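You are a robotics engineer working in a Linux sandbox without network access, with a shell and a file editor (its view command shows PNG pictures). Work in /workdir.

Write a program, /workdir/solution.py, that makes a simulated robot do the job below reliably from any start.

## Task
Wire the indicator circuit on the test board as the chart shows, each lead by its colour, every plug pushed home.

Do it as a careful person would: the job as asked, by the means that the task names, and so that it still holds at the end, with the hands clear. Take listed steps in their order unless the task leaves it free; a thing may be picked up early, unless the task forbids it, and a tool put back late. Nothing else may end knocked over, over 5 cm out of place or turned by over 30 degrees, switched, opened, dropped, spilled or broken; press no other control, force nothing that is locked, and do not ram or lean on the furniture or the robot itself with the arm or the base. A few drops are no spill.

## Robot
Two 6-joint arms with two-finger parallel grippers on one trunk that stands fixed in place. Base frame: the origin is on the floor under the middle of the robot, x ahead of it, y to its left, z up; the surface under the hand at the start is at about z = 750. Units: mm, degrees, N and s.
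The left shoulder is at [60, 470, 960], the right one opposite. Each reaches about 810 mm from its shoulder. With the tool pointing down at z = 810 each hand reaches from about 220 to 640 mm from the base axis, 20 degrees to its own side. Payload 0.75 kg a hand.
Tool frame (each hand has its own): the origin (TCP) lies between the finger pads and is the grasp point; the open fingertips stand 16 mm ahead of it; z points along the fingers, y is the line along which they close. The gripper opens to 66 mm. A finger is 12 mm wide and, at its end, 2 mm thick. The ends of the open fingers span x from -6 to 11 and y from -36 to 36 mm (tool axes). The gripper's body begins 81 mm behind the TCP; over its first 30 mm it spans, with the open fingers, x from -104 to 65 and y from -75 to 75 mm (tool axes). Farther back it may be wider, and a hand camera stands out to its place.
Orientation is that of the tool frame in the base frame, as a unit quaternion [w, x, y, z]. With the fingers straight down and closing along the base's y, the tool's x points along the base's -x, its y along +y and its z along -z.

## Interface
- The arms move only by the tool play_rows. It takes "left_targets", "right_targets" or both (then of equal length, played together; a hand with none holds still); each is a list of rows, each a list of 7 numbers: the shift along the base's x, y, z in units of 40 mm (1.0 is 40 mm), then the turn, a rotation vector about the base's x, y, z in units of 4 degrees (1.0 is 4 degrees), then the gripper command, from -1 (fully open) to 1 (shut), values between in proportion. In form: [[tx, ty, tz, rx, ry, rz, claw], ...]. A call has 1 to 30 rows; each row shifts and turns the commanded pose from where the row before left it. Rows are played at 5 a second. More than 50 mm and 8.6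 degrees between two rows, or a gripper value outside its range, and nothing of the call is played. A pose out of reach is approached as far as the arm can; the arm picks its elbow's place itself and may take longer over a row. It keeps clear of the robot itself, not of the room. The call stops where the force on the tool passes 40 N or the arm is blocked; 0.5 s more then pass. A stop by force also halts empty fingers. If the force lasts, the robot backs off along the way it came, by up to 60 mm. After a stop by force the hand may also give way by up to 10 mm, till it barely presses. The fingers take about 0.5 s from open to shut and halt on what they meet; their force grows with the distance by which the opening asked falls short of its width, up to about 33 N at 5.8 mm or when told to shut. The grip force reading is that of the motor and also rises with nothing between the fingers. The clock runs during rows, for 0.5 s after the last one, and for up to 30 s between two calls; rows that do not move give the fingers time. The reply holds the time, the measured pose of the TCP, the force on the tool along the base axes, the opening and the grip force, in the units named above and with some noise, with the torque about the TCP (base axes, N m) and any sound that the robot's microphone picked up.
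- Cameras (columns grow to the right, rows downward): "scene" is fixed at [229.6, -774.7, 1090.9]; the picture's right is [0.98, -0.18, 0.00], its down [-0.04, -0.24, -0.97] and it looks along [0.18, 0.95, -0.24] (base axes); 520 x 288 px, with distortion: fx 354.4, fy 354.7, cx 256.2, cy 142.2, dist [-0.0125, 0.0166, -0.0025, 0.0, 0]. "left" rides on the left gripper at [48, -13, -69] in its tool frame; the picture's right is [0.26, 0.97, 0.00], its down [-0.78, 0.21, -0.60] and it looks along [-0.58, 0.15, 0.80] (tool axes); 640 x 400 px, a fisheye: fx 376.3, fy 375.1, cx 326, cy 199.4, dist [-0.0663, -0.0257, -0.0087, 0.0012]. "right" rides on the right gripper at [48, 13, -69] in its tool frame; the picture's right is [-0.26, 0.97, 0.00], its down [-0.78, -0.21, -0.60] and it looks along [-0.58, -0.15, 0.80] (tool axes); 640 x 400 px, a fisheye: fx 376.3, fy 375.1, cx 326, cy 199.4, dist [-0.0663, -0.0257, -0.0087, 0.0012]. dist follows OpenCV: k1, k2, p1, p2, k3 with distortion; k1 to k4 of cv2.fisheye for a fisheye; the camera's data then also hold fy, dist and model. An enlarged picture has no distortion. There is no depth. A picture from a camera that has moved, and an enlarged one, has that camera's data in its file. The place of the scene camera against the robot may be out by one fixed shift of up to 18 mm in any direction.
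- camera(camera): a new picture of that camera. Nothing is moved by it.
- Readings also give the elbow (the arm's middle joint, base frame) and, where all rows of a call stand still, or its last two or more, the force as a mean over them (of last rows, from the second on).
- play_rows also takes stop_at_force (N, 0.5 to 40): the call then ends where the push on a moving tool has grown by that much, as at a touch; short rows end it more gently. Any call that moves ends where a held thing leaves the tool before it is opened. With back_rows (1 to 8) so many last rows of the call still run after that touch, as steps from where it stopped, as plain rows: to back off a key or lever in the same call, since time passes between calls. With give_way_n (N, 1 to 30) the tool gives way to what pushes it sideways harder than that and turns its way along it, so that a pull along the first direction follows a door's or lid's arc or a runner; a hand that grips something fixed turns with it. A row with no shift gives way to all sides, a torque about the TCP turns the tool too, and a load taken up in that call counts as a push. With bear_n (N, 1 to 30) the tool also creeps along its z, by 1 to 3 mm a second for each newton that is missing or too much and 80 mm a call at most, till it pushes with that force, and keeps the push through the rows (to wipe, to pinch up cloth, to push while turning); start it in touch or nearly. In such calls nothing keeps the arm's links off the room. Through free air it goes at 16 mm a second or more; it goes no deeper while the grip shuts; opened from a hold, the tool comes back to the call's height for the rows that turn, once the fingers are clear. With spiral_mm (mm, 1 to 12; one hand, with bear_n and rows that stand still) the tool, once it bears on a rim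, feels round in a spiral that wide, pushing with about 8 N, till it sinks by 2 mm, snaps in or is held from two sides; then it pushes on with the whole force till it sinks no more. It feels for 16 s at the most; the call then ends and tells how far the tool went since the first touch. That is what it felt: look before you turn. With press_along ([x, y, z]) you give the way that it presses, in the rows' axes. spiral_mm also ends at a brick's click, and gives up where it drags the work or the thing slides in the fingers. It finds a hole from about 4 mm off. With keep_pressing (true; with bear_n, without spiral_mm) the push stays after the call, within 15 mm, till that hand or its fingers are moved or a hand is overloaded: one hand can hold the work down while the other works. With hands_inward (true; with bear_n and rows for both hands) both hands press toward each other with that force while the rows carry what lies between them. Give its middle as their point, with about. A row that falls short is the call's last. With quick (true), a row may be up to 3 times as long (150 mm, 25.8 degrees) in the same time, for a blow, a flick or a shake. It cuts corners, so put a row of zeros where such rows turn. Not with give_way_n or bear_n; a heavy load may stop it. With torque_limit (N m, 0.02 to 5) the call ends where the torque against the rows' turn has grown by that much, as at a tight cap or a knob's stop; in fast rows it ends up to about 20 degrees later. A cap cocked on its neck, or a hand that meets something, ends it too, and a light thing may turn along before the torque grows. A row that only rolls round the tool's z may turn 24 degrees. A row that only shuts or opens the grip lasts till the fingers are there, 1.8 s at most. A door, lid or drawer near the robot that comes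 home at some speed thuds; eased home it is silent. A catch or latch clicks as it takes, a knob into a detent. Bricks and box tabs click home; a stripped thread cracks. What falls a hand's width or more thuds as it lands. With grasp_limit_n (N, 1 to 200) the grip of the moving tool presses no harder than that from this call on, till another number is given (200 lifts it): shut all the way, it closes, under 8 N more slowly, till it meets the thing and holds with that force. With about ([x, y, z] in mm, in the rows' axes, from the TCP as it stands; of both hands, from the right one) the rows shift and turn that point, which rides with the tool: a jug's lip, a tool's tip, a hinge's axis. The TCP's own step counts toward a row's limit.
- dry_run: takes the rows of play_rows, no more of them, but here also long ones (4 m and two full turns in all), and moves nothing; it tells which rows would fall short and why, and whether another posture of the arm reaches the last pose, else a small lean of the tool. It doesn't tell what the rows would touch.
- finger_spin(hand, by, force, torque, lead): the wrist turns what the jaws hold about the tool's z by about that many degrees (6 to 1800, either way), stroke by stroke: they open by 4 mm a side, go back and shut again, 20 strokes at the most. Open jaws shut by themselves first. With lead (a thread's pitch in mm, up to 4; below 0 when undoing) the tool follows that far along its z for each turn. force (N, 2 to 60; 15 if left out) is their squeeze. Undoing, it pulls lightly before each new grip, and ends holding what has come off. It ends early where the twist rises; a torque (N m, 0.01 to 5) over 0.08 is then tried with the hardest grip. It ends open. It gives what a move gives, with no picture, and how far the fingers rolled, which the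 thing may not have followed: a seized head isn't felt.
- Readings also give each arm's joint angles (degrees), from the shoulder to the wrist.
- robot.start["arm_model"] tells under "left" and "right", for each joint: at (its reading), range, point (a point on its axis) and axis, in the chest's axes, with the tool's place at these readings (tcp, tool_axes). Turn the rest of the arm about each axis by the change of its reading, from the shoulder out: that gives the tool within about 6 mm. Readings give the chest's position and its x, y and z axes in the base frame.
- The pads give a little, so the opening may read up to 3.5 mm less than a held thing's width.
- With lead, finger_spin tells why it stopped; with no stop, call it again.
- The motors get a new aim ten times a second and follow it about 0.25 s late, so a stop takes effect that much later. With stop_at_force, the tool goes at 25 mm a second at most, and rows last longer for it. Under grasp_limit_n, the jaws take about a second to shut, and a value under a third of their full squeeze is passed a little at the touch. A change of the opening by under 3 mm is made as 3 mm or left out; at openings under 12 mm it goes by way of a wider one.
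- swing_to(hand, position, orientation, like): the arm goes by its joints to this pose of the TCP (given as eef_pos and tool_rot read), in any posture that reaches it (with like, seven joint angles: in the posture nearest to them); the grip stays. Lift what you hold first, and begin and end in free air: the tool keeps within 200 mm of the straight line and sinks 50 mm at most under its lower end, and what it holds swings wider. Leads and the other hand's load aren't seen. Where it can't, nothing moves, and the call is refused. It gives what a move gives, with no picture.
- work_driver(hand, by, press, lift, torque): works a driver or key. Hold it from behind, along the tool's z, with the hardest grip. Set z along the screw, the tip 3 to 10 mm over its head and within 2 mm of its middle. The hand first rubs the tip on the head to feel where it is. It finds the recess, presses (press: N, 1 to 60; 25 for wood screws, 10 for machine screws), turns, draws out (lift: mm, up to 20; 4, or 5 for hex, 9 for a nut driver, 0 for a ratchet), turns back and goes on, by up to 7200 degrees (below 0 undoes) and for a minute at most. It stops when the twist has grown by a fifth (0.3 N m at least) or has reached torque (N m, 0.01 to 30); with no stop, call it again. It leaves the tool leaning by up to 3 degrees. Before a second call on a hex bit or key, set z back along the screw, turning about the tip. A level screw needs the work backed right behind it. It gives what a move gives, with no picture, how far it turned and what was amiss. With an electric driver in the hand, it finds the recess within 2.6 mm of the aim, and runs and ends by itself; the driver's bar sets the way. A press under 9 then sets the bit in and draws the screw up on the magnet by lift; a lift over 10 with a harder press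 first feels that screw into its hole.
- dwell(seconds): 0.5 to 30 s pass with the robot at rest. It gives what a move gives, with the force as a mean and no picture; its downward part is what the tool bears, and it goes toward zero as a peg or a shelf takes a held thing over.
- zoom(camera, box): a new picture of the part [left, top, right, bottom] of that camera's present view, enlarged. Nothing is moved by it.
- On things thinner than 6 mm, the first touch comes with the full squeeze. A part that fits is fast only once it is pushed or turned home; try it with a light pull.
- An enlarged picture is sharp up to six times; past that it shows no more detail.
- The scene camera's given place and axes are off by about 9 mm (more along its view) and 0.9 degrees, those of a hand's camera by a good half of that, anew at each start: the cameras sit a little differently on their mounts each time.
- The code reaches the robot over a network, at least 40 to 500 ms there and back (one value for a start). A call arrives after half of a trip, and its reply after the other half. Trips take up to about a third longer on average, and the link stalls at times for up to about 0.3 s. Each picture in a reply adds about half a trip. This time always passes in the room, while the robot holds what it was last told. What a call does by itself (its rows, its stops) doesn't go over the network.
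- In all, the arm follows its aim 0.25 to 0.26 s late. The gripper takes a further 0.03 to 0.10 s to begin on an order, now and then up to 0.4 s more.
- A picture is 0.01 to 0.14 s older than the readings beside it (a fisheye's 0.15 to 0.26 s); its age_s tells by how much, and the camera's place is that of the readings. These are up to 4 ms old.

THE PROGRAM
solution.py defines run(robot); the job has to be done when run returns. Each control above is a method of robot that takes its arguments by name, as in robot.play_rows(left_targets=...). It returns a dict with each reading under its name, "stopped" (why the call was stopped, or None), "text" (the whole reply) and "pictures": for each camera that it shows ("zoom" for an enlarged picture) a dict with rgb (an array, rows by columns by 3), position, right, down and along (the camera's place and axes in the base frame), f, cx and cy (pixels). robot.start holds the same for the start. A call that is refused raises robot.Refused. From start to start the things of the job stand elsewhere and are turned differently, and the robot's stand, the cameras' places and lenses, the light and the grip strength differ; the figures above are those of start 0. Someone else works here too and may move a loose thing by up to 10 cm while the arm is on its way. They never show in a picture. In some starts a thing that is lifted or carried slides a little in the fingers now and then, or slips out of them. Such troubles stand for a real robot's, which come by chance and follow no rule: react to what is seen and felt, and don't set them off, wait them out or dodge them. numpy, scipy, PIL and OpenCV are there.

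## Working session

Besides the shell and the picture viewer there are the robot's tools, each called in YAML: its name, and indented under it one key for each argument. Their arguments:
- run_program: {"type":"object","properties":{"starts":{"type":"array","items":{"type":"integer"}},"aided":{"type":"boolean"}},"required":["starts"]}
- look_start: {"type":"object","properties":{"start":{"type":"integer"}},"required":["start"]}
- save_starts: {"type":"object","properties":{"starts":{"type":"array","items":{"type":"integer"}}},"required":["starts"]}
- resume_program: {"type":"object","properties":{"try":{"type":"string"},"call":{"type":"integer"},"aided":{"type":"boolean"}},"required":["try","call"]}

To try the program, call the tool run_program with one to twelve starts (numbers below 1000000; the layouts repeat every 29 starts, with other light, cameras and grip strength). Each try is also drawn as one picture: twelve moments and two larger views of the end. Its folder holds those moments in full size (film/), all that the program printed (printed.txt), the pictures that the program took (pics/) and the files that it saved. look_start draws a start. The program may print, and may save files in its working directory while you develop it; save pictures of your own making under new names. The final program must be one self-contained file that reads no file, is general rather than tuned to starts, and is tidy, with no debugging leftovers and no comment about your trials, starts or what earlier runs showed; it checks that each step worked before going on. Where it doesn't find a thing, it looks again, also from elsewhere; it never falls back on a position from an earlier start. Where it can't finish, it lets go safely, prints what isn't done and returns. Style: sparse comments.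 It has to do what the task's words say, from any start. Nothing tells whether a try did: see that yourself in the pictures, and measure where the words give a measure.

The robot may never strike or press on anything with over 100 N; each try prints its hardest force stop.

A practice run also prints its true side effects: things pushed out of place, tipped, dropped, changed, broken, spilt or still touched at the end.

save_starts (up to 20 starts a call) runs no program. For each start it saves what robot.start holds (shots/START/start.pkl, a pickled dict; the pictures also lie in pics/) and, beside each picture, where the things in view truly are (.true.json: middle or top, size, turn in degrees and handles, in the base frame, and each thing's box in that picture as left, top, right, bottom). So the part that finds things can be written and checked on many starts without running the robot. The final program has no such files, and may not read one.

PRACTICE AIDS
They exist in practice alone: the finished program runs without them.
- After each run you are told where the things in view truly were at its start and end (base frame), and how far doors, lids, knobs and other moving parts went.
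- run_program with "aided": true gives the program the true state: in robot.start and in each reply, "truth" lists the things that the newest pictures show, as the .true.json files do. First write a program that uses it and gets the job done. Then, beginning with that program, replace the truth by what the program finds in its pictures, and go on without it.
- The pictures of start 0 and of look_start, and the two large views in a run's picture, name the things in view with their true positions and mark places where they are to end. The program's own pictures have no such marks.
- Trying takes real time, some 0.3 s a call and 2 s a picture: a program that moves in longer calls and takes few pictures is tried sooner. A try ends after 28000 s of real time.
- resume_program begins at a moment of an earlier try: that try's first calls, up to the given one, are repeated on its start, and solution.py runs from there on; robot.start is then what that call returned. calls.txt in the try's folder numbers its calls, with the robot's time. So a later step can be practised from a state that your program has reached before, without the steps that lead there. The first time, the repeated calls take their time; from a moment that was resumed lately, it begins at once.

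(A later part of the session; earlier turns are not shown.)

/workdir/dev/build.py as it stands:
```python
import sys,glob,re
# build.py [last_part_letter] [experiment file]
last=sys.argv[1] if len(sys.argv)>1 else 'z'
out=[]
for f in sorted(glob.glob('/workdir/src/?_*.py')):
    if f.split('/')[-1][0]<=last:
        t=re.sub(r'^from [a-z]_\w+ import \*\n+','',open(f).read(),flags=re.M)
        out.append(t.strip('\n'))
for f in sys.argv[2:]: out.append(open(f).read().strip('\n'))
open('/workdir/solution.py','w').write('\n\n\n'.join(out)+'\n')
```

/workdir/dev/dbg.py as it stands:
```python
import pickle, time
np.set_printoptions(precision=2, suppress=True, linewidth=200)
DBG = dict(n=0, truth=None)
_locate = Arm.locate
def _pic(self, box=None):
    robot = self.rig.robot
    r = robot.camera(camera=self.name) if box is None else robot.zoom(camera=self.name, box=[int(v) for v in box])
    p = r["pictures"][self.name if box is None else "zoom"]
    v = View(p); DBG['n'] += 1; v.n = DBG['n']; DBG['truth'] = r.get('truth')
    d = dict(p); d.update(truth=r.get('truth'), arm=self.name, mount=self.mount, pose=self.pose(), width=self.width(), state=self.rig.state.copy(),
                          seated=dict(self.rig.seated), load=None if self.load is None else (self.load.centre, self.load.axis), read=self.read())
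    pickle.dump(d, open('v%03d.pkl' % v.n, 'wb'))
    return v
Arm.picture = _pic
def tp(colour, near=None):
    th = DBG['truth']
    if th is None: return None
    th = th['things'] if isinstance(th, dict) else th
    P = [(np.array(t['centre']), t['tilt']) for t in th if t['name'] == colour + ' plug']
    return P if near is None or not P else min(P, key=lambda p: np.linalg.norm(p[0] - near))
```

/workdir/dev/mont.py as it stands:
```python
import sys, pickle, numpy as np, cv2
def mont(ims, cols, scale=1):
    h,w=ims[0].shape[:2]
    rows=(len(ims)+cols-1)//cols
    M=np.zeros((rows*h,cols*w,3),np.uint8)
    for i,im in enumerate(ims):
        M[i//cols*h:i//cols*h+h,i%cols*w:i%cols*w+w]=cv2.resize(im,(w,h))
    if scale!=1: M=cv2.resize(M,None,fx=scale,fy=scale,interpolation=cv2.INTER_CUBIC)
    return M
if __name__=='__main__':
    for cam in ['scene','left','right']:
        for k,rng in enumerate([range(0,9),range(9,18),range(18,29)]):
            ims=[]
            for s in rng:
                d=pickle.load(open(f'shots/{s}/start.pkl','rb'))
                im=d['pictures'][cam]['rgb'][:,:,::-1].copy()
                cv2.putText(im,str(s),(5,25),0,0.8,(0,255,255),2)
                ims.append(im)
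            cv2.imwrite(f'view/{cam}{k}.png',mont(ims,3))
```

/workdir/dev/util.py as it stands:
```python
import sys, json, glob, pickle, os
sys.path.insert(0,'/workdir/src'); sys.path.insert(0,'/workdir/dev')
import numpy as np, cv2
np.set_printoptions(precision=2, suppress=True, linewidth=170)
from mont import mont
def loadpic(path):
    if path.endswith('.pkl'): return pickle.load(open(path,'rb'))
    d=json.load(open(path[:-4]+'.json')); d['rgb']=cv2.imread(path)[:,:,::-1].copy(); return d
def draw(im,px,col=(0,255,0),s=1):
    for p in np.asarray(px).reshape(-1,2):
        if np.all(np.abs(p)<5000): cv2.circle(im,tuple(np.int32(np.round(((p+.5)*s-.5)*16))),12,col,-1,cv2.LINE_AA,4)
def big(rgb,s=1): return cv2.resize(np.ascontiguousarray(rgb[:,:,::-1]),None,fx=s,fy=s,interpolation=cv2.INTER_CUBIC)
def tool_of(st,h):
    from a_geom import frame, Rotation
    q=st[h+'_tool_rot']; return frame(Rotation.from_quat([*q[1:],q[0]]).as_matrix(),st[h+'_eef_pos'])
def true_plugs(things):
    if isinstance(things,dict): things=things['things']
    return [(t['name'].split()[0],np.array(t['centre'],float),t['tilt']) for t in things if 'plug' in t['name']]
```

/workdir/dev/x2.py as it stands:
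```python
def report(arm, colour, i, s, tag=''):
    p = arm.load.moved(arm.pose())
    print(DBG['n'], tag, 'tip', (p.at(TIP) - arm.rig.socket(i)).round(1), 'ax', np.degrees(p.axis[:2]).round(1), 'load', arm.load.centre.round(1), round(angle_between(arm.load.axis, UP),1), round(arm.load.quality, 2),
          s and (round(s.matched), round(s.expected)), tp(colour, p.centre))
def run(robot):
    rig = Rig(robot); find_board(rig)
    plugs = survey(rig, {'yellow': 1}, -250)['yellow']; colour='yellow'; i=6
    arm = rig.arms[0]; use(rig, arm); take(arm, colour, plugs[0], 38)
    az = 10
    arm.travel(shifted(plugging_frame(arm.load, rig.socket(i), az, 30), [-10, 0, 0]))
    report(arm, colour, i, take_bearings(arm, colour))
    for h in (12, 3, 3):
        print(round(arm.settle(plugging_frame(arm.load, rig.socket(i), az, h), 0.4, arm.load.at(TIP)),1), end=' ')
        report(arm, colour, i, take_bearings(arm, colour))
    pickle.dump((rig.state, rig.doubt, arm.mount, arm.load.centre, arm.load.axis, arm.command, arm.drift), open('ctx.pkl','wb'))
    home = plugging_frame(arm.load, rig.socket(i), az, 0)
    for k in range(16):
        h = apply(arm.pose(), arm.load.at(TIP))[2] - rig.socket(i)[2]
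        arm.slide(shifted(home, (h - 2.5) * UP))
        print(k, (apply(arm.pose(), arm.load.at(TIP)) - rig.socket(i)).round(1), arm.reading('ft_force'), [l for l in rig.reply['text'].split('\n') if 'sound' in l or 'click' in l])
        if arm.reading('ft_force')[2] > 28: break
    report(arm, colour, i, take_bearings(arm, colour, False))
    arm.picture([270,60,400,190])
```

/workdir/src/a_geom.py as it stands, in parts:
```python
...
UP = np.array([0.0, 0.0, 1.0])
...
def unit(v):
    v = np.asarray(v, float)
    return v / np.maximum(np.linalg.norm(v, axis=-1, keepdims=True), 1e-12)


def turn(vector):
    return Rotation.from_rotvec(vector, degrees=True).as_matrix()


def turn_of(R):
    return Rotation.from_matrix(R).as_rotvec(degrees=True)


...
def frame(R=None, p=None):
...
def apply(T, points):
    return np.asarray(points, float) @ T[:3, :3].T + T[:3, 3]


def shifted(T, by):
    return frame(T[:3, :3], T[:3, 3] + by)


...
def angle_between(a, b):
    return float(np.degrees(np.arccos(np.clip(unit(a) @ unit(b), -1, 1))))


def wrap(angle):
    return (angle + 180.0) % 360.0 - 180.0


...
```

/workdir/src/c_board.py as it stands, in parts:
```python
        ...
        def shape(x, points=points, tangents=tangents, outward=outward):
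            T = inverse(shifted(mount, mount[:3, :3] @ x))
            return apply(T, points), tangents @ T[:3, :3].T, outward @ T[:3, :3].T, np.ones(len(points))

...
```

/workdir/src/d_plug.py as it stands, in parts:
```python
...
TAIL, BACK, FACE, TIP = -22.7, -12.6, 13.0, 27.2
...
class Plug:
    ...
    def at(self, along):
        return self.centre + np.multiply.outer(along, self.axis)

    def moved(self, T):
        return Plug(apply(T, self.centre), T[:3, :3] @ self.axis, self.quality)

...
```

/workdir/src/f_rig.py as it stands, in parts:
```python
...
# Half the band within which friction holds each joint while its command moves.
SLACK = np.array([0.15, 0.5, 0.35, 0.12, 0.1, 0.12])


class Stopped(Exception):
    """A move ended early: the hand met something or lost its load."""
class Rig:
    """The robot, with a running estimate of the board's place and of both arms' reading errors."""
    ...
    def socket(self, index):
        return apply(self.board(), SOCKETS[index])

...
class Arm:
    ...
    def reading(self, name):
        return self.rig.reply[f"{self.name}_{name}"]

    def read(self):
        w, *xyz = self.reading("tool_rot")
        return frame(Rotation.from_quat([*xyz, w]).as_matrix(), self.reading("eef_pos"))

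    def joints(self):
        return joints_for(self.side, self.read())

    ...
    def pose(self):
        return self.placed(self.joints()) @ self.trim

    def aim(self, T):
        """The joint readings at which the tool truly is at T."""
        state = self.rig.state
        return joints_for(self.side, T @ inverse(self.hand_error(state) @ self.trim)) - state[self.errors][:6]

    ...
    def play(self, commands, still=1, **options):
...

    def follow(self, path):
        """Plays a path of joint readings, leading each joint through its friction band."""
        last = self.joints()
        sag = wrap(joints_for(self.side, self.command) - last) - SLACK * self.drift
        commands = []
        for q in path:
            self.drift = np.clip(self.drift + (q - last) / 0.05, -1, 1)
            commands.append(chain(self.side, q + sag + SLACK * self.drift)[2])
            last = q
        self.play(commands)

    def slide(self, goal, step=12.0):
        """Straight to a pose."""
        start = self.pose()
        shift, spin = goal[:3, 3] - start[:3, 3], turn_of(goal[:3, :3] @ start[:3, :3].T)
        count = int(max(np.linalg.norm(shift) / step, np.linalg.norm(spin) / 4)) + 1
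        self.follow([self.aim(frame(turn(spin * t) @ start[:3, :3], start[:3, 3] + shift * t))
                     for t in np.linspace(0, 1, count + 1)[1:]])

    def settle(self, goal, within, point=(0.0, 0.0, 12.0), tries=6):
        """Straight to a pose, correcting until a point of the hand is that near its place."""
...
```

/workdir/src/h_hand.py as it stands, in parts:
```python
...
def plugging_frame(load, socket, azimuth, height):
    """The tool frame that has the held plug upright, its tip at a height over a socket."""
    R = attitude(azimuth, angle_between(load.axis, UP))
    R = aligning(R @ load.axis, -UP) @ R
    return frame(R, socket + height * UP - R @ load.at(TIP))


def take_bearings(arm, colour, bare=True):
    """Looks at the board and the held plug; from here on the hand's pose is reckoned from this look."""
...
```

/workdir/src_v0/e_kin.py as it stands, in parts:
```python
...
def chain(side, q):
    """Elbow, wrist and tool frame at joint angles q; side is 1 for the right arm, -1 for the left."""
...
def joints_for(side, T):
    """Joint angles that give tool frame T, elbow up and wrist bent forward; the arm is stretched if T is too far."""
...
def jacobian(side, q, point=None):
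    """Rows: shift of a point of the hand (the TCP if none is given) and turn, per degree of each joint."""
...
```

run_program:
  starts: [0]
  aided: true

```text
start 0: the program ran to its end; ended at 102 s after 69 calls; force stops 0; side effects: tb yellow lead b is still touched; picture: runs/017_start0/film.png
truly, at the start (base frame, mm): red lead middle [376.0, -19.0, 753.0]; red plug middle [369.0, 161.0, 756.0], turned 7.0 degrees; red plug middle [354.0, -197.0, 756.0], turned -10.0 degrees; yellow lead middle [274.0, -49.0, 753.0]; yellow plug middle [256.0, 130.0, 756.0], turned 8.0 degrees; yellow plug middle [262.0, -228.0, 756.0], turned -7.0 degrees; blue lead middle [423.0, 84.0, 753.0]; blue plug middle [377.0, 258.0, 756.0], turned 17.0 degrees; blue plug middle [440.0, -95.0, 756.0], turned 2.0 degrees; green lead middle [337.0, 10.0, 753.0]; green plug middle [336.0, 190.0, 756.0], turned 4.0 degrees; green plug middle [308.0, -167.0, 756.0], turned -11.0 degrees
truly, at the end (base frame, mm): red lead middle [376.0, -19.0, 753.0]; red plug middle [369.0, 161.0, 756.0], turned 7.0 degrees; red plug middle [354.0, -197.0, 756.0], turned -10.0 degrees; yellow lead middle [446.0, -72.0, 819.0]; yellow plug middle [321.0, 42.0, 757.0], turned 46.0 degrees; yellow plug middle [525.0, -174.0, 811.0], turned 13.0 degrees; blue lead middle [423.0, 84.0, 753.0]; blue plug middle [377.0, 258.0, 756.0], turned 17.0 degrees; blue plug middle [440.0, -95.0, 756.0], turned 2.0 degrees; green lead middle [338.0, 10.0, 753.0]; green plug middle [337.0, 190.0, 756.0], turned 7.0 degrees; green plug middle [308.0, -167.0, 756.0], turned -10.0 degrees
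seen [ 266.9  -230.44  749.58] [ 0.   -1.   -0.06] 0.98 (array([ 262., -228.,  756.]), 90)
seen [ 266.25 -230.04  750.06] [-0.01 -1.    0.  ] 1.0 (array([ 262., -228.,  756.]), 90)
close [ 266.57 -227.93  754.72] [-0.01 -1.   -0.01] 0.78
close [ 266.14 -227.6   756.39] [-0.01 -1.   -0.02] 0.9
down [ 0.07 -0.58  3.7 ] [-1.9, -5.0, 7.2]
width 10.9
held [ 0.39 -0.21 12.38] [ 0.77 -0.01  0.63] 0.95
12  tip [-30.3   8.8  25.9] ax [-1.  -0.8] load [ 1.   0.1 10.9] 51.6 0.77 (436, 469) (array([ 495., -165.,  843.]), 2)
2.5 14  tip [ 0.2  2.1 13.3] ax [1.1 0.2] load [ 0.8  0.  11.2] 50.8 0.83 (303, 331) (array([ 524., -172.,  831.]), 1)
0.4 16  tip [0.3 0.3 3.3] ax [0.1 0. ] load [ 0.9 -0.  11.1] 51.0 0.86 (281, 343) (array([ 524., -174.,  821.]), 2)
0.4 18  tip [0.4 0.  3. ] ax [0.1 0.1] load [ 0.9 -0.1 11.2] 50.6 0.86 (295, 344) (array([ 524., -174.,  821.]), 2)
0 [-0.1 -0.6  0.8] [-5.0, -4.4, 2.5] []
1 [ 0.4  0.4 -1.2] [-0.4, -0.3, 5.2] []
2 [-0.   0.1 -2.1] [-4.4, -4.3, 4.8] []
3 [ 0.3  0.1 -3.1] [-7.6, -5.2, 7.8] []
4 [ 0.7  0.2 -4.5] [-9.2, -5.7, 10.3] []
5 [ 1.   0.2 -4.6] [-10.9, -8.1, 10.9] []
6 [ 0.8  0.5 -6.8] [-8.7, -5.1, 10.5] []
7 [ 0.8  0.3 -6.8] [-1.3, 0.6, 10.0] []
8 [ 0.8  0.4 -6.8] [-5.2, -2.8, 10.9] []
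9 [ 0.9  0.4 -6.9] [-8.8, -6.4, 13.7] []
10 [ 1.2  0.5 -7. ] [-8.5, -2.7, 17.4] []
11 [ 1.2  0.5 -6.9] [-9.5, -5.8, 19.0] []
12 [ 1.3  0.6 -7. ] [-11.2, -5.3, 22.0] []
13 [ 1.4  0.4 -7.1] [-7.1, -4.0, 18.9] []
14 [ 1.4  0.4 -7. ] [-6.2, -3.3, 22.4] []
15 [ 1.4  0.4 -6.9] [-4.8, -3.7, 22.2] []
20  tip [-1.5  0.3 -6.6] ax [-4.5 -0.7] load [ 0.7  0.1 11. ] 55.7 0.82 (296, 341) (array([ 525., -174.,  811.]), 6)
```

```bash
cd /workdir && cat > dev/v.py <<'E'
# v.py RUN n1 n2 ... : montage of saved views (gamma lifted)
from util import *
run=glob.glob(f'/workdir/runs/{sys.argv[1]}*')[0]; ims=[]
args=sys.argv[2:]; cols=3
if args[0].startswith('c'): cols=int(args[0][1:]); args=args[1:]
for n in args:
    d=loadpic(f'{run}/v{int(n):03d}.pkl'); im=big(np.uint8((d['rgb']/255.)**.7*255))
    if im.shape[0]>400: im=cv2.resize(im,None,fx=400/im.shape[0],fy=400/im.shape[0],interpolation=cv2.INTER_AREA)
    cv2.putText(im,n,(4,18),0,.6,(0,255,255),2); ims.append(im)
cv2.imwrite('/workdir/view/a.png',mont(ims,cols))
E
python3 dev/v.py 017_start0 c4 9 10 12 14 18 20 21 19; cat runs/017_start0/calls.txt | tail -32 | tr '\n' ';'
```

```text
38 77.8 s play_rows;39 78.7 s play_rows;40 79.7 s play_rows;41 80.7 s play_rows;42 80.8 s camera;43 80.9 s zoom;44 82.2 s play_rows;45 83.2 s play_rows;46 83.3 s camera;47 83.4 s zoom;48 84.8 s play_rows;49 84.9 s camera;50 85.0 s zoom;51 86.4 s play_rows;52 87.5 s play_rows;53 88.4 s play_rows;54 89.4 s play_rows;55 90.4 s play_rows;56 91.4 s play_rows;57 92.3 s play_rows;58 93.3 s play_rows;59 94.3 s play_rows;60 95.3 s play_rows;61 96.2 s play_rows;62 97.2 s play_rows;63 98.2 s play_rows;64 99.2 s play_rows;65 100.1 s play_rows;66 101.1 s play_rows;67 101.2 s camera;68 101.3 s zoom;69 101.8 s zoom;
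```

View /workdir/view/a.png

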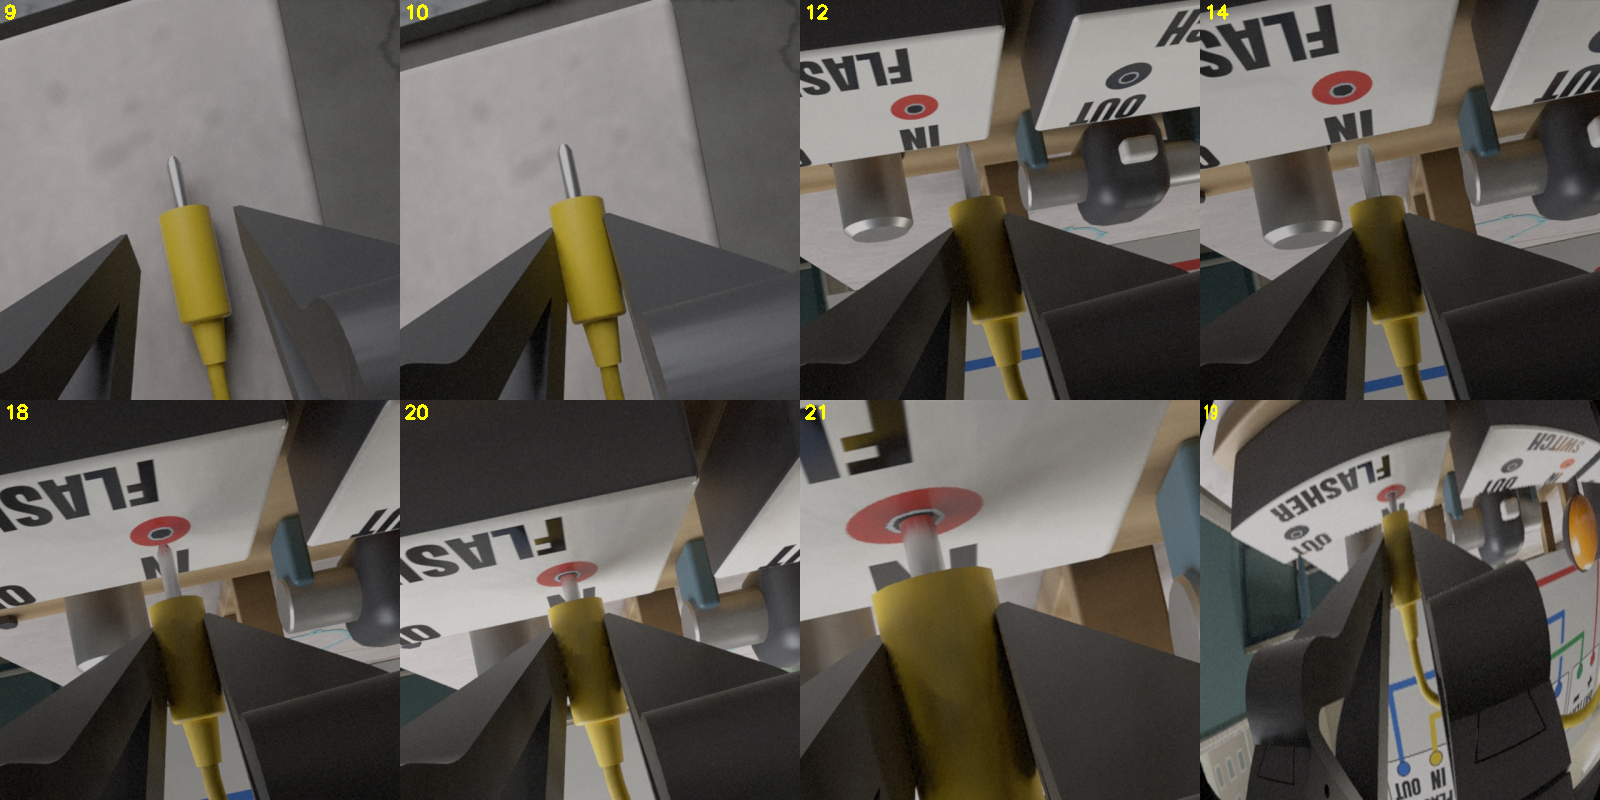

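```bash
cd /workdir && cat >> dev/dbg.py <<'E'
class Counted:
    def __init__(s, r, n=0): s.r, s.n, s.start, s.Refused, s.rig, s.ctx = r, n, r.start, r.Refused, None, {}
    def __getattr__(s, name):
        f = getattr(s.r, name)
        def call(**k):
            out = f(**k); s.n += 1
            if s.rig is not None and name == 'play_rows':
                g = s.rig
                s.ctx[s.n] = dict(state=g.state.copy(), doubt=g.doubt.astype(np.float32), seated=dict(g.seated), n=DBG['n'],
                    arms=[dict(name=a.name, side=a.side, errors=a.errors, mount=a.mount, command=a.command, grip=a.grip, drift=a.drift, trim=a.trim,
                               load=None if a.load is None else (a.load.centre, a.load.axis)) for a in g.arms])
            return out
        return call
    def save(s): pickle.dump(s.ctx, open('ctx.pkl', 'wb'))
def begin(robot):
    if 'CTX' not in globals():
        robot = Counted(robot); robot.rig = Rig(robot); return robot.rig
    import base64
    n, c = pickle.loads(base64.b64decode(CTX)); robot = Counted(robot, n)
    g = robot.rig = Rig.__new__(Rig); g.robot, g.reply, g.state, g.doubt, g.seated, g.arms = robot, robot.start, c['state'], c['doubt'].astype(float), c['seated'], []
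    DBG['n'] = c['n']
    for d in c['arms']:
        a = Arm.__new__(Arm); a.__dict__.update(d); a.rig = g; a.load = d['load'] and Plug(*d['load']); g.arms.append(a)
    return g
E
cat > dev/ctx.py <<'E'
# ctx.py RUN CALL -> dev/ctx_.py
import sys,glob,pickle,base64
run=glob.glob(f'/workdir/runs/{sys.argv[1]}*')[0]; n=int(sys.argv[2]); C=pickle.load(open(run+'/ctx.pkl','rb'))
assert n in C,[k for k in C if abs(k-n)<8]
open('/workdir/dev/ctx_.py','w').write('CTX=%r\n'%base64.b64encode(pickle.dumps((n,C[n]))))
E
python3 - <<'E'
t=open('dev/x2.py').read()
t=t.replace("rig = Rig(robot); find_board","rig = begin(robot); find_board")
t=t[:t.index("    pickle.dump((rig.state")]+'''    home = plugging_frame(arm.load, rig.socket(i), az, 0)
    for k in range(7):
        h = apply(arm.pose(), arm.load.at(TIP))[2] - rig.socket(i)[2]
        arm.slide(shifted(home, (h - 2.5) * UP))
        print(k, rig.robot.n, (apply(arm.pose(), arm.load.at(TIP)) - rig.socket(i)).round(1), arm.reading('ft_force'))
    report(arm, colour, i, take_bearings(arm, colour, False))
    for k in range(12):
        h = apply(arm.pose(), arm.load.at(TIP))[2] - rig.socket(i)[2]
        home = plugging_frame(arm.load, rig.socket(i), az, 0)
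        arm.slide(shifted(home, (h - 2.5) * UP))
        print(rig.robot.n, arm.reading('ft_force'), end=' ')
        report(arm, colour, i, take_bearings(arm, colour, False))
        if arm.reading('ft_force')[2] > 30: break
    print(rig.reply['text'][-400:]); rig.robot.save()
'''
open('dev/x2.py','w').write(t)
E
python3 dev/build.py h dev/dbg.py dev/x2.py && python3 -c "import solution"
```

```text
(no output)
```

run_program:
  starts: [0]
  aided: true

```text
start 0: the program ran to its end; ended at 120 s after 103 calls; force stops 0; side effects: tb yellow lead b is still touched; picture: runs/018_start0/film.png
truly, at the start (base frame, mm): red lead middle [376.0, -19.0, 753.0]; red plug middle [369.0, 161.0, 756.0], turned 7.0 degrees; red plug middle [354.0, -197.0, 756.0], turned -10.0 degrees; yellow lead middle [274.0, -49.0, 753.0]; yellow plug middle [256.0, 130.0, 756.0], turned 8.0 degrees; yellow plug middle [262.0, -228.0, 756.0], turned -7.0 degrees; blue lead middle [423.0, 84.0, 753.0]; blue plug middle [377.0, 258.0, 756.0], turned 17.0 degrees; blue plug middle [440.0, -95.0, 756.0], turned 2.0 degrees; green lead middle [337.0, 10.0, 753.0]; green plug middle [336.0, 190.0, 756.0], turned 4.0 degrees; green plug middle [308.0, -167.0, 756.0], turned -11.0 degrees
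truly, at the end (base frame, mm): red lead middle [376.0, -19.0, 753.0]; red plug middle [369.0, 161.0, 756.0], turned 7.0 degrees; red plug middle [354.0, -197.0, 756.0], turned -10.0 degrees; yellow lead middle [447.0, -72.0, 819.0]; yellow plug middle [322.0, 42.0, 757.0], turned 46.0 degrees; yellow plug middle [525.0, -174.0, 809.0], turned 16.0 degrees; blue lead middle [423.0, 84.0, 753.0]; blue plug middle [377.0, 258.0, 756.0], turned 17.0 degrees; blue plug middle [440.0, -95.0, 756.0], turned 2.0 degrees; green lead middle [338.0, 10.0, 753.0]; green plug middle [337.0, 190.0, 756.0], turned 9.0 degrees; green plug middle [308.0, -167.0, 756.0], turned -11.0 degrees
, 352) (array([ 524., -174.,  820.]), 1)
0 59 [ 0.9 -0.4  4.1] [-1.2, -1.7, 3.6]
1 60 [0.1 0.7 1.8] [-3.4, -1.5, 3.6]
2 61 [ 0.  -0.1 -0.3] [-7.6, -6.2, 5.3]
3 62 [ 0.2  0.1 -0.4] [-10.4, -6.5, 10.1]
4 63 [ 1.3  0.6 -0.6] [-13.6, -8.3, 9.3]
5 64 [ 1.1  0.6 -0.5] [-10.6, -6.7, 10.1]
6 65 [ 1.1  0.6 -0.6] [-6.0, -1.6, 12.1]
20  tip [ 1.7  0.3 -0.4] ax [ 0.9 -0.2] load [ 0.9 -0.  11.3] 51.3 0.85 (301, 351) (array([ 525., -174.,  817.]), 3)
68 [-8.9, -4.7, 11.9] 22  tip [ 2.1  0.3 -0.5] ax [0.9 0.2] load [ 0.9 -0.1 11.4] 50.8 0.84 (305, 354) (array([ 526., -174.,  817.]), 4)
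71 [-8.8, -6.9, 13.1] 24  tip [ 1.6  0.3 -0.6] ax [-0.4  0.2] load [ 0.8 -0.1 11.3] 51.6 0.85 (295, 344) (array([ 526., -174.,  817.]), 4)
74 [-0.5, 0.1, 14.2] 26  tip [ 1.1  0.5 -0.9] ax [-0.1 -0.2] load [ 0.9 -0.  11.2] 51.8 0.83 (300, 349) (array([ 525., -173.,  817.]), 3)
77 [5.7, 3.1, 8.7] 28  tip [ 0.4  0.3 -6.6] ax [ 0.9 -0.1] load [ 1.  -0.  11.2] 50.6 0.81 (301, 343) (array([ 524., -174.,  811.]), 4)
80 [-4.1, -3.0, 10.7] 30  tip [ 0.3  0.2 -6.7] ax [ 0.5 -0. ] load [ 1.1  0.  11. ] 50.3 0.84 (303, 344) (array([ 525., -174.,  811.]), 4)
83 [-7.0, -4.1, 13.8] 32  tip [ 0.7  0.3 -6.8] ax [1.2 0.2] load [ 1.1 -0.  11. ] 49.4 0.85 (304, 344) (array([ 525., -174.,  811.]), 4)
86 [-8.6, -6.0, 15.8] 34  tip [ 0.4  0.2 -6.8] ax [-0.1  0.4] load [ 1.3  0.  10.6] 49.8 0.76 (289, 343) (array([ 525., -174.,  811.]), 5)
89 [-9.1, -7.8, 17.0] 36  tip [ 0.8  0.4 -6.8] ax [1.  0.3] load [ 1.2  0.  10.7] 48.6 0.75 (301, 343) (array([ 525., -174.,  810.]), 5)
92 [-12.1, -7.2, 20.6] 38  tip [ 0.4  0.1 -7.2] ax [-2.4 -0.5] load [ 0.9 -0.1 11.5] 51.6 0.75 (287, 343) (array([ 525., -174.,  810.]), 6)
95 [-5.8, -3.5, 21.7] 40  tip [ 1.   0.2 -7.5] ax [ 1. -0.] load [ 0.9  0.  11.1] 50.6 0.84 (251, 344) (array([ 524., -174.,  810.]), 4)
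98 [-12.7, -8.7, 23.2] 42  tip [ 0.7  0.2 -7.9] ax [ 0.9 -0.5] load [ 0.9 -0.  11.2] 50.5 0.85 (297, 341) (array([ 524., -174.,  809.]), 4)
101 [-13.3, -5.4, 26.8] 44  tip [ 1.   0.4 -7.9] ax [2.  0.2] load [ 1.1  0.  10.6] 48.9 0.83 (303, 344) (array([ 525., -174.,  809.]), 5)
t_force: [-13.3, -5.4, 26.8]
right_ft_torque: [-0.31, -0.08, -0.21]
right_gripper_width: 11.0
right_gripper_force: 33.2
right_joint angles: [39.9, 33.8, 0.0, 106.2, -104.5, 25.0, 128.4]
right_elbow: [226.0, -331.1, 1176.0]
right joints allow a turn about the tool's z of: [40.0, -300.0]
chest position: [-0.8, -0.1, 959.9]
chest axes: [[1.0, 0.0, 0.0009], [0.0, 1.0, 0.0001], [-0.0009, -0.0001, 1.0]]
```

```bash
cd /workdir && cat > dev/x3.py <<'E'
def report(arm, colour, i, s, tag=''):
    p = arm.load.moved(arm.pose())
    print(DBG['n'], tag, 'tip', (p.at(TIP) - arm.rig.socket(i)).round(1), 'ax', np.degrees(p.axis[:2]).round(1), 'load', arm.load.centre.round(1), round(angle_between(arm.load.axis, UP),1), round(arm.load.quality, 2),
          s and (round(s.matched), round(s.expected)), tp(colour, p.centre))
def run(robot):
    rig = begin(robot); arm = rig.arms[0]; colour='yellow'; i=6; az=10
    load = arm.load; home = plugging_frame(arm.load, rig.socket(i) + [-1.6, 0, 0], az, 0)
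    for k in range(18):
        h = apply(arm.pose(), load.at(TIP))[2] - rig.socket(i)[2]
        try: arm.slide(shifted(home, (h - (2.5 if k > 1 else 0)) * UP))
        except Stopped as e: print(e); break
        print(rig.robot.n, arm.reading('ft_force'), end=' ')
        report(arm, colour, i, take_bearings(arm, colour, False))
        if 'sound' in rig.reply['text'] or 'click' in rig.reply['text']: print(rig.reply['text'][:300])
        if h < -13: break
    rig.robot.save()
E
python3 dev/ctx.py 018_start0 77; python3 dev/build.py h dev/dbg.py dev/ctx_.py dev/x3.py && python3 -c "import solution"
```

```text
(no output)
```

resume_program:
  try: "runs/018_start0"
  call: 77
  aided: true

```text
start 0: the program ran to its end; ended at 120 s after 24 calls; force stops 0; side effects: tb yellow lead b is still touched; picture: runs/019_start0/film.png
truly, at the start (base frame, mm): red lead middle [376.0, -19.0, 753.0]; red plug middle [369.0, 161.0, 756.0], turned 7.0 degrees; red plug middle [354.0, -197.0, 756.0], turned -10.0 degrees; yellow lead middle [274.0, -49.0, 753.0]; yellow plug middle [256.0, 130.0, 756.0], turned 8.0 degrees; yellow plug middle [262.0, -228.0, 756.0], turned -7.0 degrees; blue lead middle [423.0, 84.0, 753.0]; blue plug middle [377.0, 258.0, 756.0], turned 17.0 degrees; blue plug middle [440.0, -95.0, 756.0], turned 2.0 degrees; green lead middle [337.0, 10.0, 753.0]; green plug middle [336.0, 190.0, 756.0], turned 4.0 degrees; green plug middle [308.0, -167.0, 756.0], turned -11.0 degrees
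truly, at the end (base frame, mm): red lead middle [376.0, -19.0, 753.0]; red plug middle [369.0, 161.0, 756.0], turned 7.0 degrees; red plug middle [354.0, -197.0, 756.0], turned -10.0 degrees; yellow lead middle [445.0, -74.0, 818.0]; yellow plug middle [322.0, 42.0, 757.0], turned 46.0 degrees; yellow plug middle [523.0, -174.0, 804.0], turned 16.0 degrees; blue lead middle [423.0, 84.0, 753.0]; blue plug middle [377.0, 258.0, 756.0], turned 17.0 degrees; blue plug middle [440.0, -95.0, 756.0], turned 2.0 degrees; green lead middle [338.0, 10.0, 753.0]; green plug middle [337.0, 190.0, 756.0], turned 9.0 degrees; green plug middle [308.0, -167.0, 756.0], turned -11.0 degrees
78 [13.6, 9.2, -1.3] 28  tip [ 0.8  0.3 -6.7] ax [1.8 0.3] load [ 1.  -0.  11.3] 49.9 0.83 (302, 344) (array([ 524., -174.,  811.]), 3)
81 [14.4, 9.4, -0.8] 30  tip [ 0.5  0.2 -6.7] ax [2.3 0.8] load [ 1.  -0.1 11.4] 49.2 0.82 (304, 344) (array([ 524., -174.,  811.]), 2)
84 [8.9, 4.7, 4.8] 32  tip [ 0.7  0.3 -6.7] ax [3.4 1.2] load [ 0.8 -0.1 11.6] 48.7 0.84 (305, 346) (array([ 523., -174.,  811.]), 1)
87 [2.1, -2.5, 8.5] 34  tip [ 0.5  0.2 -7.7] ax [3.2 0.9] load [ 0.9 -0.1 11.5] 48.7 0.82 (302, 345) (array([ 523., -174.,  810.]), 1)
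90 [-0.3, -1.7, 11.3] 36  tip [ 0.1  0.3 -8.6] ax [1.8 0.9] load [ 0.7 -0.1 11.6] 50.1 0.8 (298, 341) (array([ 523., -174.,  809.]), 1)
93 [-2.0, -2.7, 15.1] 38  tip [-0.   0.4 -9.6] ax [1.6 0.8] load [ 0.7 -0.1 11.6] 50.4 0.82 (293, 335) (array([ 523., -174.,  807.]), 1)
96 [0.3, -2.3, 9.9] 40  tip [ -1.1   0.3 -13.3] ax [1.2 0.8] load [ 1.2  0.  10.7] 50.3 0.85 (271, 318) (array([ 523., -174.,  804.]), 1)
99 [6.5, 3.6, 11.5] 42  tip [ -1.5   0.3 -13.3] ax [1.  0.7] load [ 1.3  0.  10.6] 51.0 0.83 (266, 318) (array([ 523., -174.,  804.]), 1)
```

```bash
cd /workdir && python3 - <<'E'
import sys; sys.path.insert(0,'dev')
from util import *
ims=[]
for n in (32,36,38,42):
    d=loadpic(f'runs/019_start0/v{n:03d}.pkl'); ims.append(cv2.resize(big(np.uint8((d['rgb']/255.)**.7*255))[210:470,190:420],None,fx=2,fy=2,interpolation=cv2.INTER_CUBIC))
cv2.imwrite('view/a.png',mont(ims,4)); print([t for t in d['truth'] if 'yellow' in t['name']])
E
```

```text
[{'name': 'yellow lead', 'centre': [445.0, -74.0, 818.0], 'corners': [[338.0, 26.0, 758.0], [524.0, -175.0, 832.0], [525.0, -173.0, 846.0], [338.0, 26.0, 758.0]], 'top_z': 870.0}, {'name': 'yellow plug', 'centre': [322.0, 42.0, 757.0], 'size': [12.0, 12.0, 50.0], 'yaw': 46.0, 'tilt': 86, 'foot_top_z': [749.0, 765.0]}, {'name': 'yellow plug', 'centre': [523.0, -174.0, 804.0], 'size': [12.0, 12.0, 50.0], 'yaw': 16.0, 'tilt': 1, 'foot_top_z': [779.0, 829.0]}]
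```

View /workdir/view/a.png

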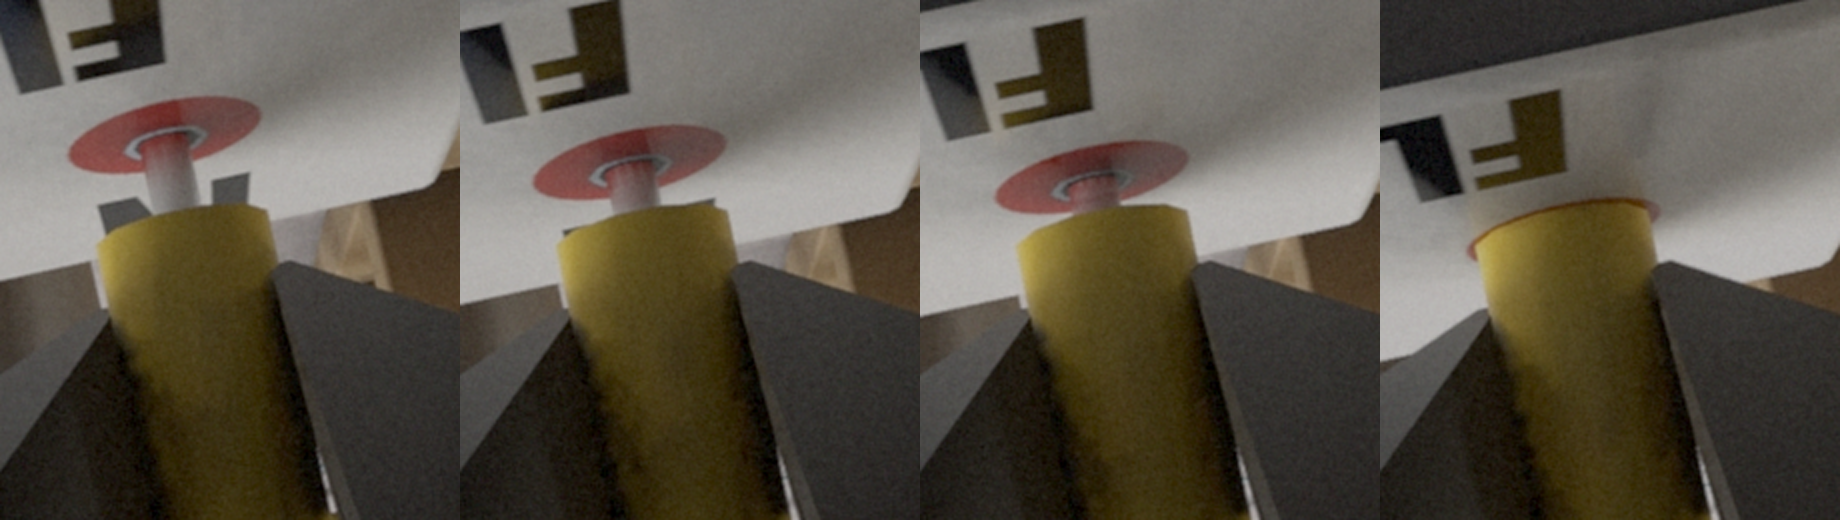

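```bash
cd /workdir; python3 - <<'E'
import sys; sys.path.insert(0,'dev')
from util import *; from e_kin import *
for f in ('runs/011_start2/log.pkl','runs/012_start2/log.pkl'):
    if not os.path.exists(f): continue
    log=pickle.load(open(f,'rb')); D=[];T=[]
    for c,p,F,M in log:
        q=joints_for(1,p); J=jacobian(1,q); D.append(wrap(joints_for(1,c)-q))
        T.append(-(J[:3].T@np.array(F)*57.3/1000+J[3:].T@np.array(M)))
    D=np.array(D);T=np.array(T); d=np.diff(D,axis=0); t=np.diff(T,axis=0)
    ok=np.abs(d).max(1)<1.5
    print(f,len(D),[round(float(np.polyfit(D[:,j],T[:,j],1)[0]),2) for j in range(6)],[round(float(np.corrcoef(D[:,j],T[:,j])[0,1]),2) for j in range(6)],D.std(0))
    print([round(float((d[ok,j]@t[ok,j])/(d[ok,j]@d[ok,j])),2) for j in range(6)])
E
```

```text
runs/011_start2/log.pkl 105 [0.23, -0.12, 1.4, 0.02, 0.05, -0.01] [0.28, -0.11, 0.59, 0.18, 0.15, -0.19] [0.45 0.58 0.6  1.59 1.96 1.52]
[0.53, -1.49, 4.36, 0.08, -0.56, 0.13]
runs/012_start2/log.pkl 68 [0.19, 2.96, 1.37, -0.02, 0.87, -0.0] [0.21, 0.79, 0.61, -0.09, 0.62, -0.05] [0.59 1.03 0.85 1.17 1.22 1.3 ]
[0.88, 0.75, 4.74, 0.41, -0.04, 0.12]
```

```bash
cd /workdir && cat > dev/x4.py <<'E'
def run(robot):
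    rig = begin(robot); arm = rig.arms[0]; q0 = joints_for(1, arm.command); log = []
    rng = np.random.default_rng(0)
    for k in range(60):
        d = rng.uniform(-1, 1, 6) * [0.7, 0.5, 0.5, 1, 1, 1] + rng.uniform(-1, 0.3) * np.array([0, 2.5, 1.6, 0, 0, 0])
        arm.play([chain(1, q0 + d)[2]], 3)
        log.append((arm.command, arm.read(), arm.reading('mean force'), arm.reading('ft_torque'), arm.reading('joint angles')))
    pickle.dump(log, open('log.pkl', 'wb'))
E
python3 dev/ctx.py 019_start0 99; python3 dev/build.py h dev/dbg.py dev/ctx_.py dev/x4.py
```

```text
(no output)
```

resume_program:
  try: "runs/019_start0"
  call: 99

```text
start 0: the program ran to its end; ended at 202 s after 60 calls; force stops 0; side effects: tb yellow lead b is still touched; picture: runs/020_start0/film.png
truly, at the start (base frame, mm): red lead middle [376.0, -19.0, 753.0]; red plug middle [369.0, 161.0, 756.0], turned 7.0 degrees; red plug middle [354.0, -197.0, 756.0], turned -10.0 degrees; yellow lead middle [274.0, -49.0, 753.0]; yellow plug middle [256.0, 130.0, 756.0], turned 8.0 degrees; yellow plug middle [262.0, -228.0, 756.0], turned -7.0 degrees; blue lead middle [423.0, 84.0, 753.0]; blue plug middle [377.0, 258.0, 756.0], turned 17.0 degrees; blue plug middle [440.0, -95.0, 756.0], turned 2.0 degrees; green lead middle [337.0, 10.0, 753.0]; green plug middle [336.0, 190.0, 756.0], turned 4.0 degrees; green plug middle [308.0, -167.0, 756.0], turned -11.0 degrees
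truly, at the end (base frame, mm): red lead middle [376.0, -19.0, 753.0]; red plug middle [369.0, 161.0, 756.0], turned 7.0 degrees; red plug middle [354.0, -197.0, 756.0], turned -10.0 degrees; yellow lead middle [443.0, -74.0, 818.0]; yellow plug middle [322.0, 42.0, 757.0], turned 46.0 degrees; yellow plug middle [522.0, -174.0, 804.0], turned 16.0 degrees; blue lead middle [423.0, 84.0, 753.0]; blue plug middle [377.0, 258.0, 756.0], turned 17.0 degrees; blue plug middle [440.0, -95.0, 756.0], turned 2.0 degrees; green lead middle [338.0, 10.0, 753.0]; green plug middle [337.0, 190.0, 756.0], turned 9.0 degrees; green plug middle [308.0, -167.0, 756.0], turned -11.0 degrees
```

```bash
cd /workdir && python3 - <<'E'
import sys; sys.path.insert(0,'dev')
from util import *; from e_kin import *
log=pickle.load(open(sorted(glob.glob('runs/*/log.pkl'))[-1],'rb')); D=[];T=[]
for c,p,F,M,qq in log:
    q=joints_for(1,p); J=jacobian(1,q); D.append(wrap(joints_for(1,c)-q))
    T.append(-(J[:3].T@np.array(F)*57.3/1000+J[3:].T@np.array(M)))
D=np.array(D);T=np.array(T)
print([np.polyfit(D[:,j],T[:,j],1).round(2).tolist() for j in range(6)],[round(float(np.corrcoef(D[:,j],T[:,j])[0,1]),2) for j in range(6)],D.std(0),D.mean(0))
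print(np.linalg.lstsq(np.c_[D,np.ones(len(D))],T,rcond=None)[0].T)
E
```

```text
[[1.21, 0.01], [3.54, -0.12], [4.18, 4.38], [0.51, -0.78], [1.39, -0.75], [0.07, 0.15]] [0.83, 0.98, 0.97, 0.81, 0.82, 0.32] [0.39 1.   0.55 0.68 0.43 0.44] [ 0.77  1.47 -0.16  2.72 -0.46 -1.6 ]
[[ 1.24  0.18 -0.15 -0.06 -0.13  0.26  0.23]
 [-0.05  3.14  0.21  0.12 -0.75 -0.25 -0.52]
 [-0.    0.37  3.18  0.57  0.2  -0.31  1.72]
 [-0.02  0.01  0.49  0.35  0.05  0.23  0.12]
 [-0.38 -0.58  0.11 -0.13  0.51 -0.23  0.02]
 [ 0.04 -0.01 -0.16  0.24 -0.05  0.28 -0.22]]
```

```bash
cd /workdir && python3 - <<'E'
t=open('src/f_rig.py').read()
t=t.replace('''SLACK = np.array([0.15, 0.5, 0.35, 0.12, 0.1, 0.12])
''','''SLACK = np.array([0.15, 0.5, 0.35, 0.12, 0.1, 0.12])
# N m for each degree by which a joint trails its command.
STIFFNESS = np.array([1.2, 3.6, 3.9, 0.5, 1.2, 0.4])
''')
t=t.replace('''    def follow(self, path):
        """Plays a path of joint readings, leading each joint through its friction band."""
        last = self.joints()
        sag = wrap(joints_for(self.side, self.command) - last) - SLACK * self.drift
''','''    def sag(self):
        """How far the joints trail their commands, apart from friction."""
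        return wrap(joints_for(self.side, self.command) - self.joints()) - SLACK * self.drift

    def bear(self, T, sag, forces, point):
        """Holds a pose while a point of the hand pushes with each of the forces in turn."""
        q = self.aim(T)
        lever = jacobian(self.side, q, apply(chain(self.side, q)[2], point))[:3].T * np.degrees(0.001)
        self.drift = np.zeros(6)
        self.play([chain(self.side, q + sag + lever @ force / STIFFNESS)[2] for force in forces])

    def follow(self, path, sag=None):
        """Plays a path of joint readings, leading each joint through its friction band."""
        last = self.joints()
        sag = self.sag() if sag is None else sag
''')
open('src/f_rig.py','w').write(t)
E
cat > dev/x3.py <<'E'
def report(arm, colour, i, s, tag=''):
    p = arm.load.moved(arm.pose())
    print(DBG['n'], tag, 'tip', (p.at(TIP) - arm.rig.socket(i)).round(1), 'ax', np.degrees(p.axis[:2]).round(1), 'load', arm.load.centre.round(1), round(angle_between(arm.load.axis, UP),1), round(arm.load.quality, 2),
          s and (round(s.matched), round(s.expected)), tp(colour, p.centre))
def run(robot):
    rig = begin(robot); arm = rig.arms[0]; colour='yellow'; i=6; az=10
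    take_bearings(arm, colour); load = arm.load; tip = load.at(TIP)
    for off in (-0.6, -2.2):
        home = plugging_frame(load, rig.socket(i) + [off, 0, 0], az, 0)
        arm.settle(shifted(home, 1.5 * UP), 0.3, tip); sag = arm.sag(); print('sag', sag)
        for k in range(8):
            h = apply(arm.pose(), tip)[2] - rig.socket(i)[2]
            arm.slide(shifted(home, (h - 2.0) * UP)); e = apply(arm.pose(), tip) - rig.socket(i); print(e.round(1), end=' ')
            if h - e[2] < 0.5: break
        print(); report(arm, colour, i, take_bearings(arm, colour, False)); arm.load = load
        for F in (8, 12, 15, 15, 18, 18):
            now = arm.pose(); T = frame(home[:3, :3], apply(now, load.centre) - home[:3, :3] @ load.centre)
            ahead = unit(T[:3, 2] * [1, 1, 0])
            arm.bear(T, sag, [-F * UP + s * ahead for s in (0, 4, 4, 0, -4, -4, 0)], load.at(FACE + 7))
            print(F, arm.reading('ft_force'), turn_of(arm.pose()[:3, :3] @ home[:3, :3].T).round(1), end=' '); report(arm, colour, i, take_bearings(arm, colour, False))
            if apply(arm.pose(), tip)[2] - rig.socket(i)[2] < -13: break
        for F in (0, -6, -10, -14, -18):
            now = arm.pose(); T = frame(home[:3, :3], apply(now, load.centre) - home[:3, :3] @ load.centre)
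            arm.bear(T, sag, [-F * UP], load.at(FACE + 7)); h = apply(arm.pose(), tip)[2] - rig.socket(i)[2]; print('pull', F, round(h, 1), end='; ')
            if h > -5: break
        arm.follow([arm.aim(shifted(home, 6 * UP))], sag); print()
        take_bearings(arm, colour); load = arm.load; tip = load.at(TIP)
    rig.robot.save()
E
python3 dev/ctx.py 018_start0 59; python3 dev/build.py h dev/dbg.py dev/ctx_.py dev/x3.py
```

```text
(no output)
```

resume_program:
  try: "runs/018_start0"
  call: 59
  aided: true

```text
start 0: the program ran to its end; ended at 151 s after 67 calls; force stops 0; side effects: tb yellow lead b is still touched; picture: runs/021_start0/film.png
truly, at the start (base frame, mm): red lead middle [376.0, -19.0, 753.0]; red plug middle [369.0, 161.0, 756.0], turned 7.0 degrees; red plug middle [354.0, -197.0, 756.0], turned -10.0 degrees; yellow lead middle [274.0, -49.0, 753.0]; yellow plug middle [256.0, 130.0, 756.0], turned 8.0 degrees; yellow plug middle [262.0, -228.0, 756.0], turned -7.0 degrees; blue lead middle [423.0, 84.0, 753.0]; blue plug middle [377.0, 258.0, 756.0], turned 17.0 degrees; blue plug middle [440.0, -95.0, 756.0], turned 2.0 degrees; green lead middle [337.0, 10.0, 753.0]; green plug middle [336.0, 190.0, 756.0], turned 4.0 degrees; green plug middle [308.0, -167.0, 756.0], turned -11.0 degrees
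truly, at the end (base frame, mm): red lead middle [376.0, -19.0, 753.0]; red plug middle [369.0, 161.0, 756.0], turned 7.0 degrees; red plug middle [354.0, -197.0, 756.0], turned -10.0 degrees; yellow lead middle [442.0, -73.0, 825.0]; yellow plug middle [322.0, 42.0, 757.0], turned 46.0 degrees; yellow plug middle [520.0, -174.0, 820.0], turned 19.0 degrees; blue lead middle [423.0, 84.0, 753.0]; blue plug middle [377.0, 258.0, 756.0], turned 17.0 degrees; blue plug middle [440.0, -95.0, 756.0], turned 2.0 degrees; green lead middle [338.0, 10.0, 753.0]; green plug middle [337.0, 190.0, 756.0], turned 9.0 degrees; green plug middle [308.0, -167.0, 756.0], turned -11.0 degrees
sag [ 0.08  0.02 -0.98  1.32  0.59 -0.87]
[-0.6  0.5  1.7] [-0.3 -1.3 -0.2] [ 0.4  1.4 -0.5] 
22  tip [-1.3  1.1 -0.2] ax [-1.9 -0.2] load [ 1.2 -0.1 10.9] 52.7 0.86 (311, 356) (array([ 524., -173.,  817.]), 2)
8 [1.9, -1.0, 3.6] [ 0.6  0.5 -0.5] 24  tip [-1.4 -0.1 -3. ] ax [-1.5  0.6] load [ 1.2 -0.  11. ] 51.5 0.85 (297, 349) (array([ 524., -174.,  815.]), 2)
12 [6.2, 3.8, 6.3] [ 0.5  0.5 -0.4] 26  tip [-0.1  0.2 -6.8] ax [2.2 1.2] load [ 1.2  0.  11. ] 47.5 0.75 (300, 344) (array([ 524., -174.,  811.]), 2)
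15 [5.6, 2.4, 9.0] [ 0.8  0.5 -0.5] 28  tip [-0.9  0.4 -8.9] ax [0.7 1.7] load [ 1.   0.1 11. ] 49.2 0.73 (294, 333) (array([ 523., -175.,  808.]), 2)
15 [6.8, 4.5, 8.1] [ 0.7  0.7 -0.4] 30  tip [ -1.5   0.4 -13.1] ax [1.9 1.6] load [ 1.2  0.1 10.6] 47.8 0.77 (270, 318) (array([ 523., -175.,  804.]), 2)
pull 0 -13.7; pull -6 -13.2; pull -10 -12.3; pull -14 -12.2; pull -18 -4.5; 
sag [ 0.38  0.24 -1.02  1.85  0.39 -1.46]
[-1.6  0.5  0.6] 
34  tip [-3.7  0.3  0.1] ax [-2.8 -0.2] load [ 0.9 -0.1 11.5] 58.4 0.84 (321, 357) (array([ 522., -174.,  818.]), 2)
8 [1.4, 1.3, 7.0] [ 0.1  0.1 -0.3] 36  tip [-3.1  0.3 -0.5] ax [-3.1  0.4] load [ 0.9 -0.1 11.7] 58.4 0.84 (322, 357) (array([ 523., -174.,  817.]), 2)
12 [4.6, 1.8, 12.4] [ 0.3  0.2 -0.3] 38  tip [-3.  -0.1 -0.8] ax [-3.5  0.5] load [ 0.9 -0.1 11.6] 58.6 0.84 (315, 355) (array([ 523., -174.,  817.]), 2)
15 [7.6, 3.9, 8.0] [ 0.3  1.  -0.5] 40  tip [-4.6  0.4 -7.3] ax [-3.4  1.9] load [ 1.2  0.1 11.1] 57.6 0.85 (302, 346) (array([ 522., -175.,  810.]), 3)
15 [3.8, 0.0, 13.9] [ 0.3  0.4 -0.4] 42  tip [-5.1  0.1 -8. ] ax [-3.8  1.6] load [ 1.3 -0.  10.8] 58.3 0.83 (298, 346) (array([ 522., -175.,  810.]), 3)
18 [2.7, -1.0, 19.8] [ 0.8  0.5 -0.6] 44  tip [-4.3  0.1 -8.2] ax [-2.1  1.7] load [ 1.2 -0.  10.9] 57.0 0.86 (306, 345) (array([ 522., -175.,  809.]), 4)
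18 [3.4, 0.6, 19.0] [ 0.4  0.4 -0.5] 46  tip [-4.7  0.2 -8.4] ax [-2.5  1.6] load [ 1.3  0.  10.8] 57.3 0.86 (299, 345) (array([ 522., -175.,  809.]), 3)
pull 0 -8.7; pull -6 -7.8; pull -10 -6.9; pull -14 -2.6;
```

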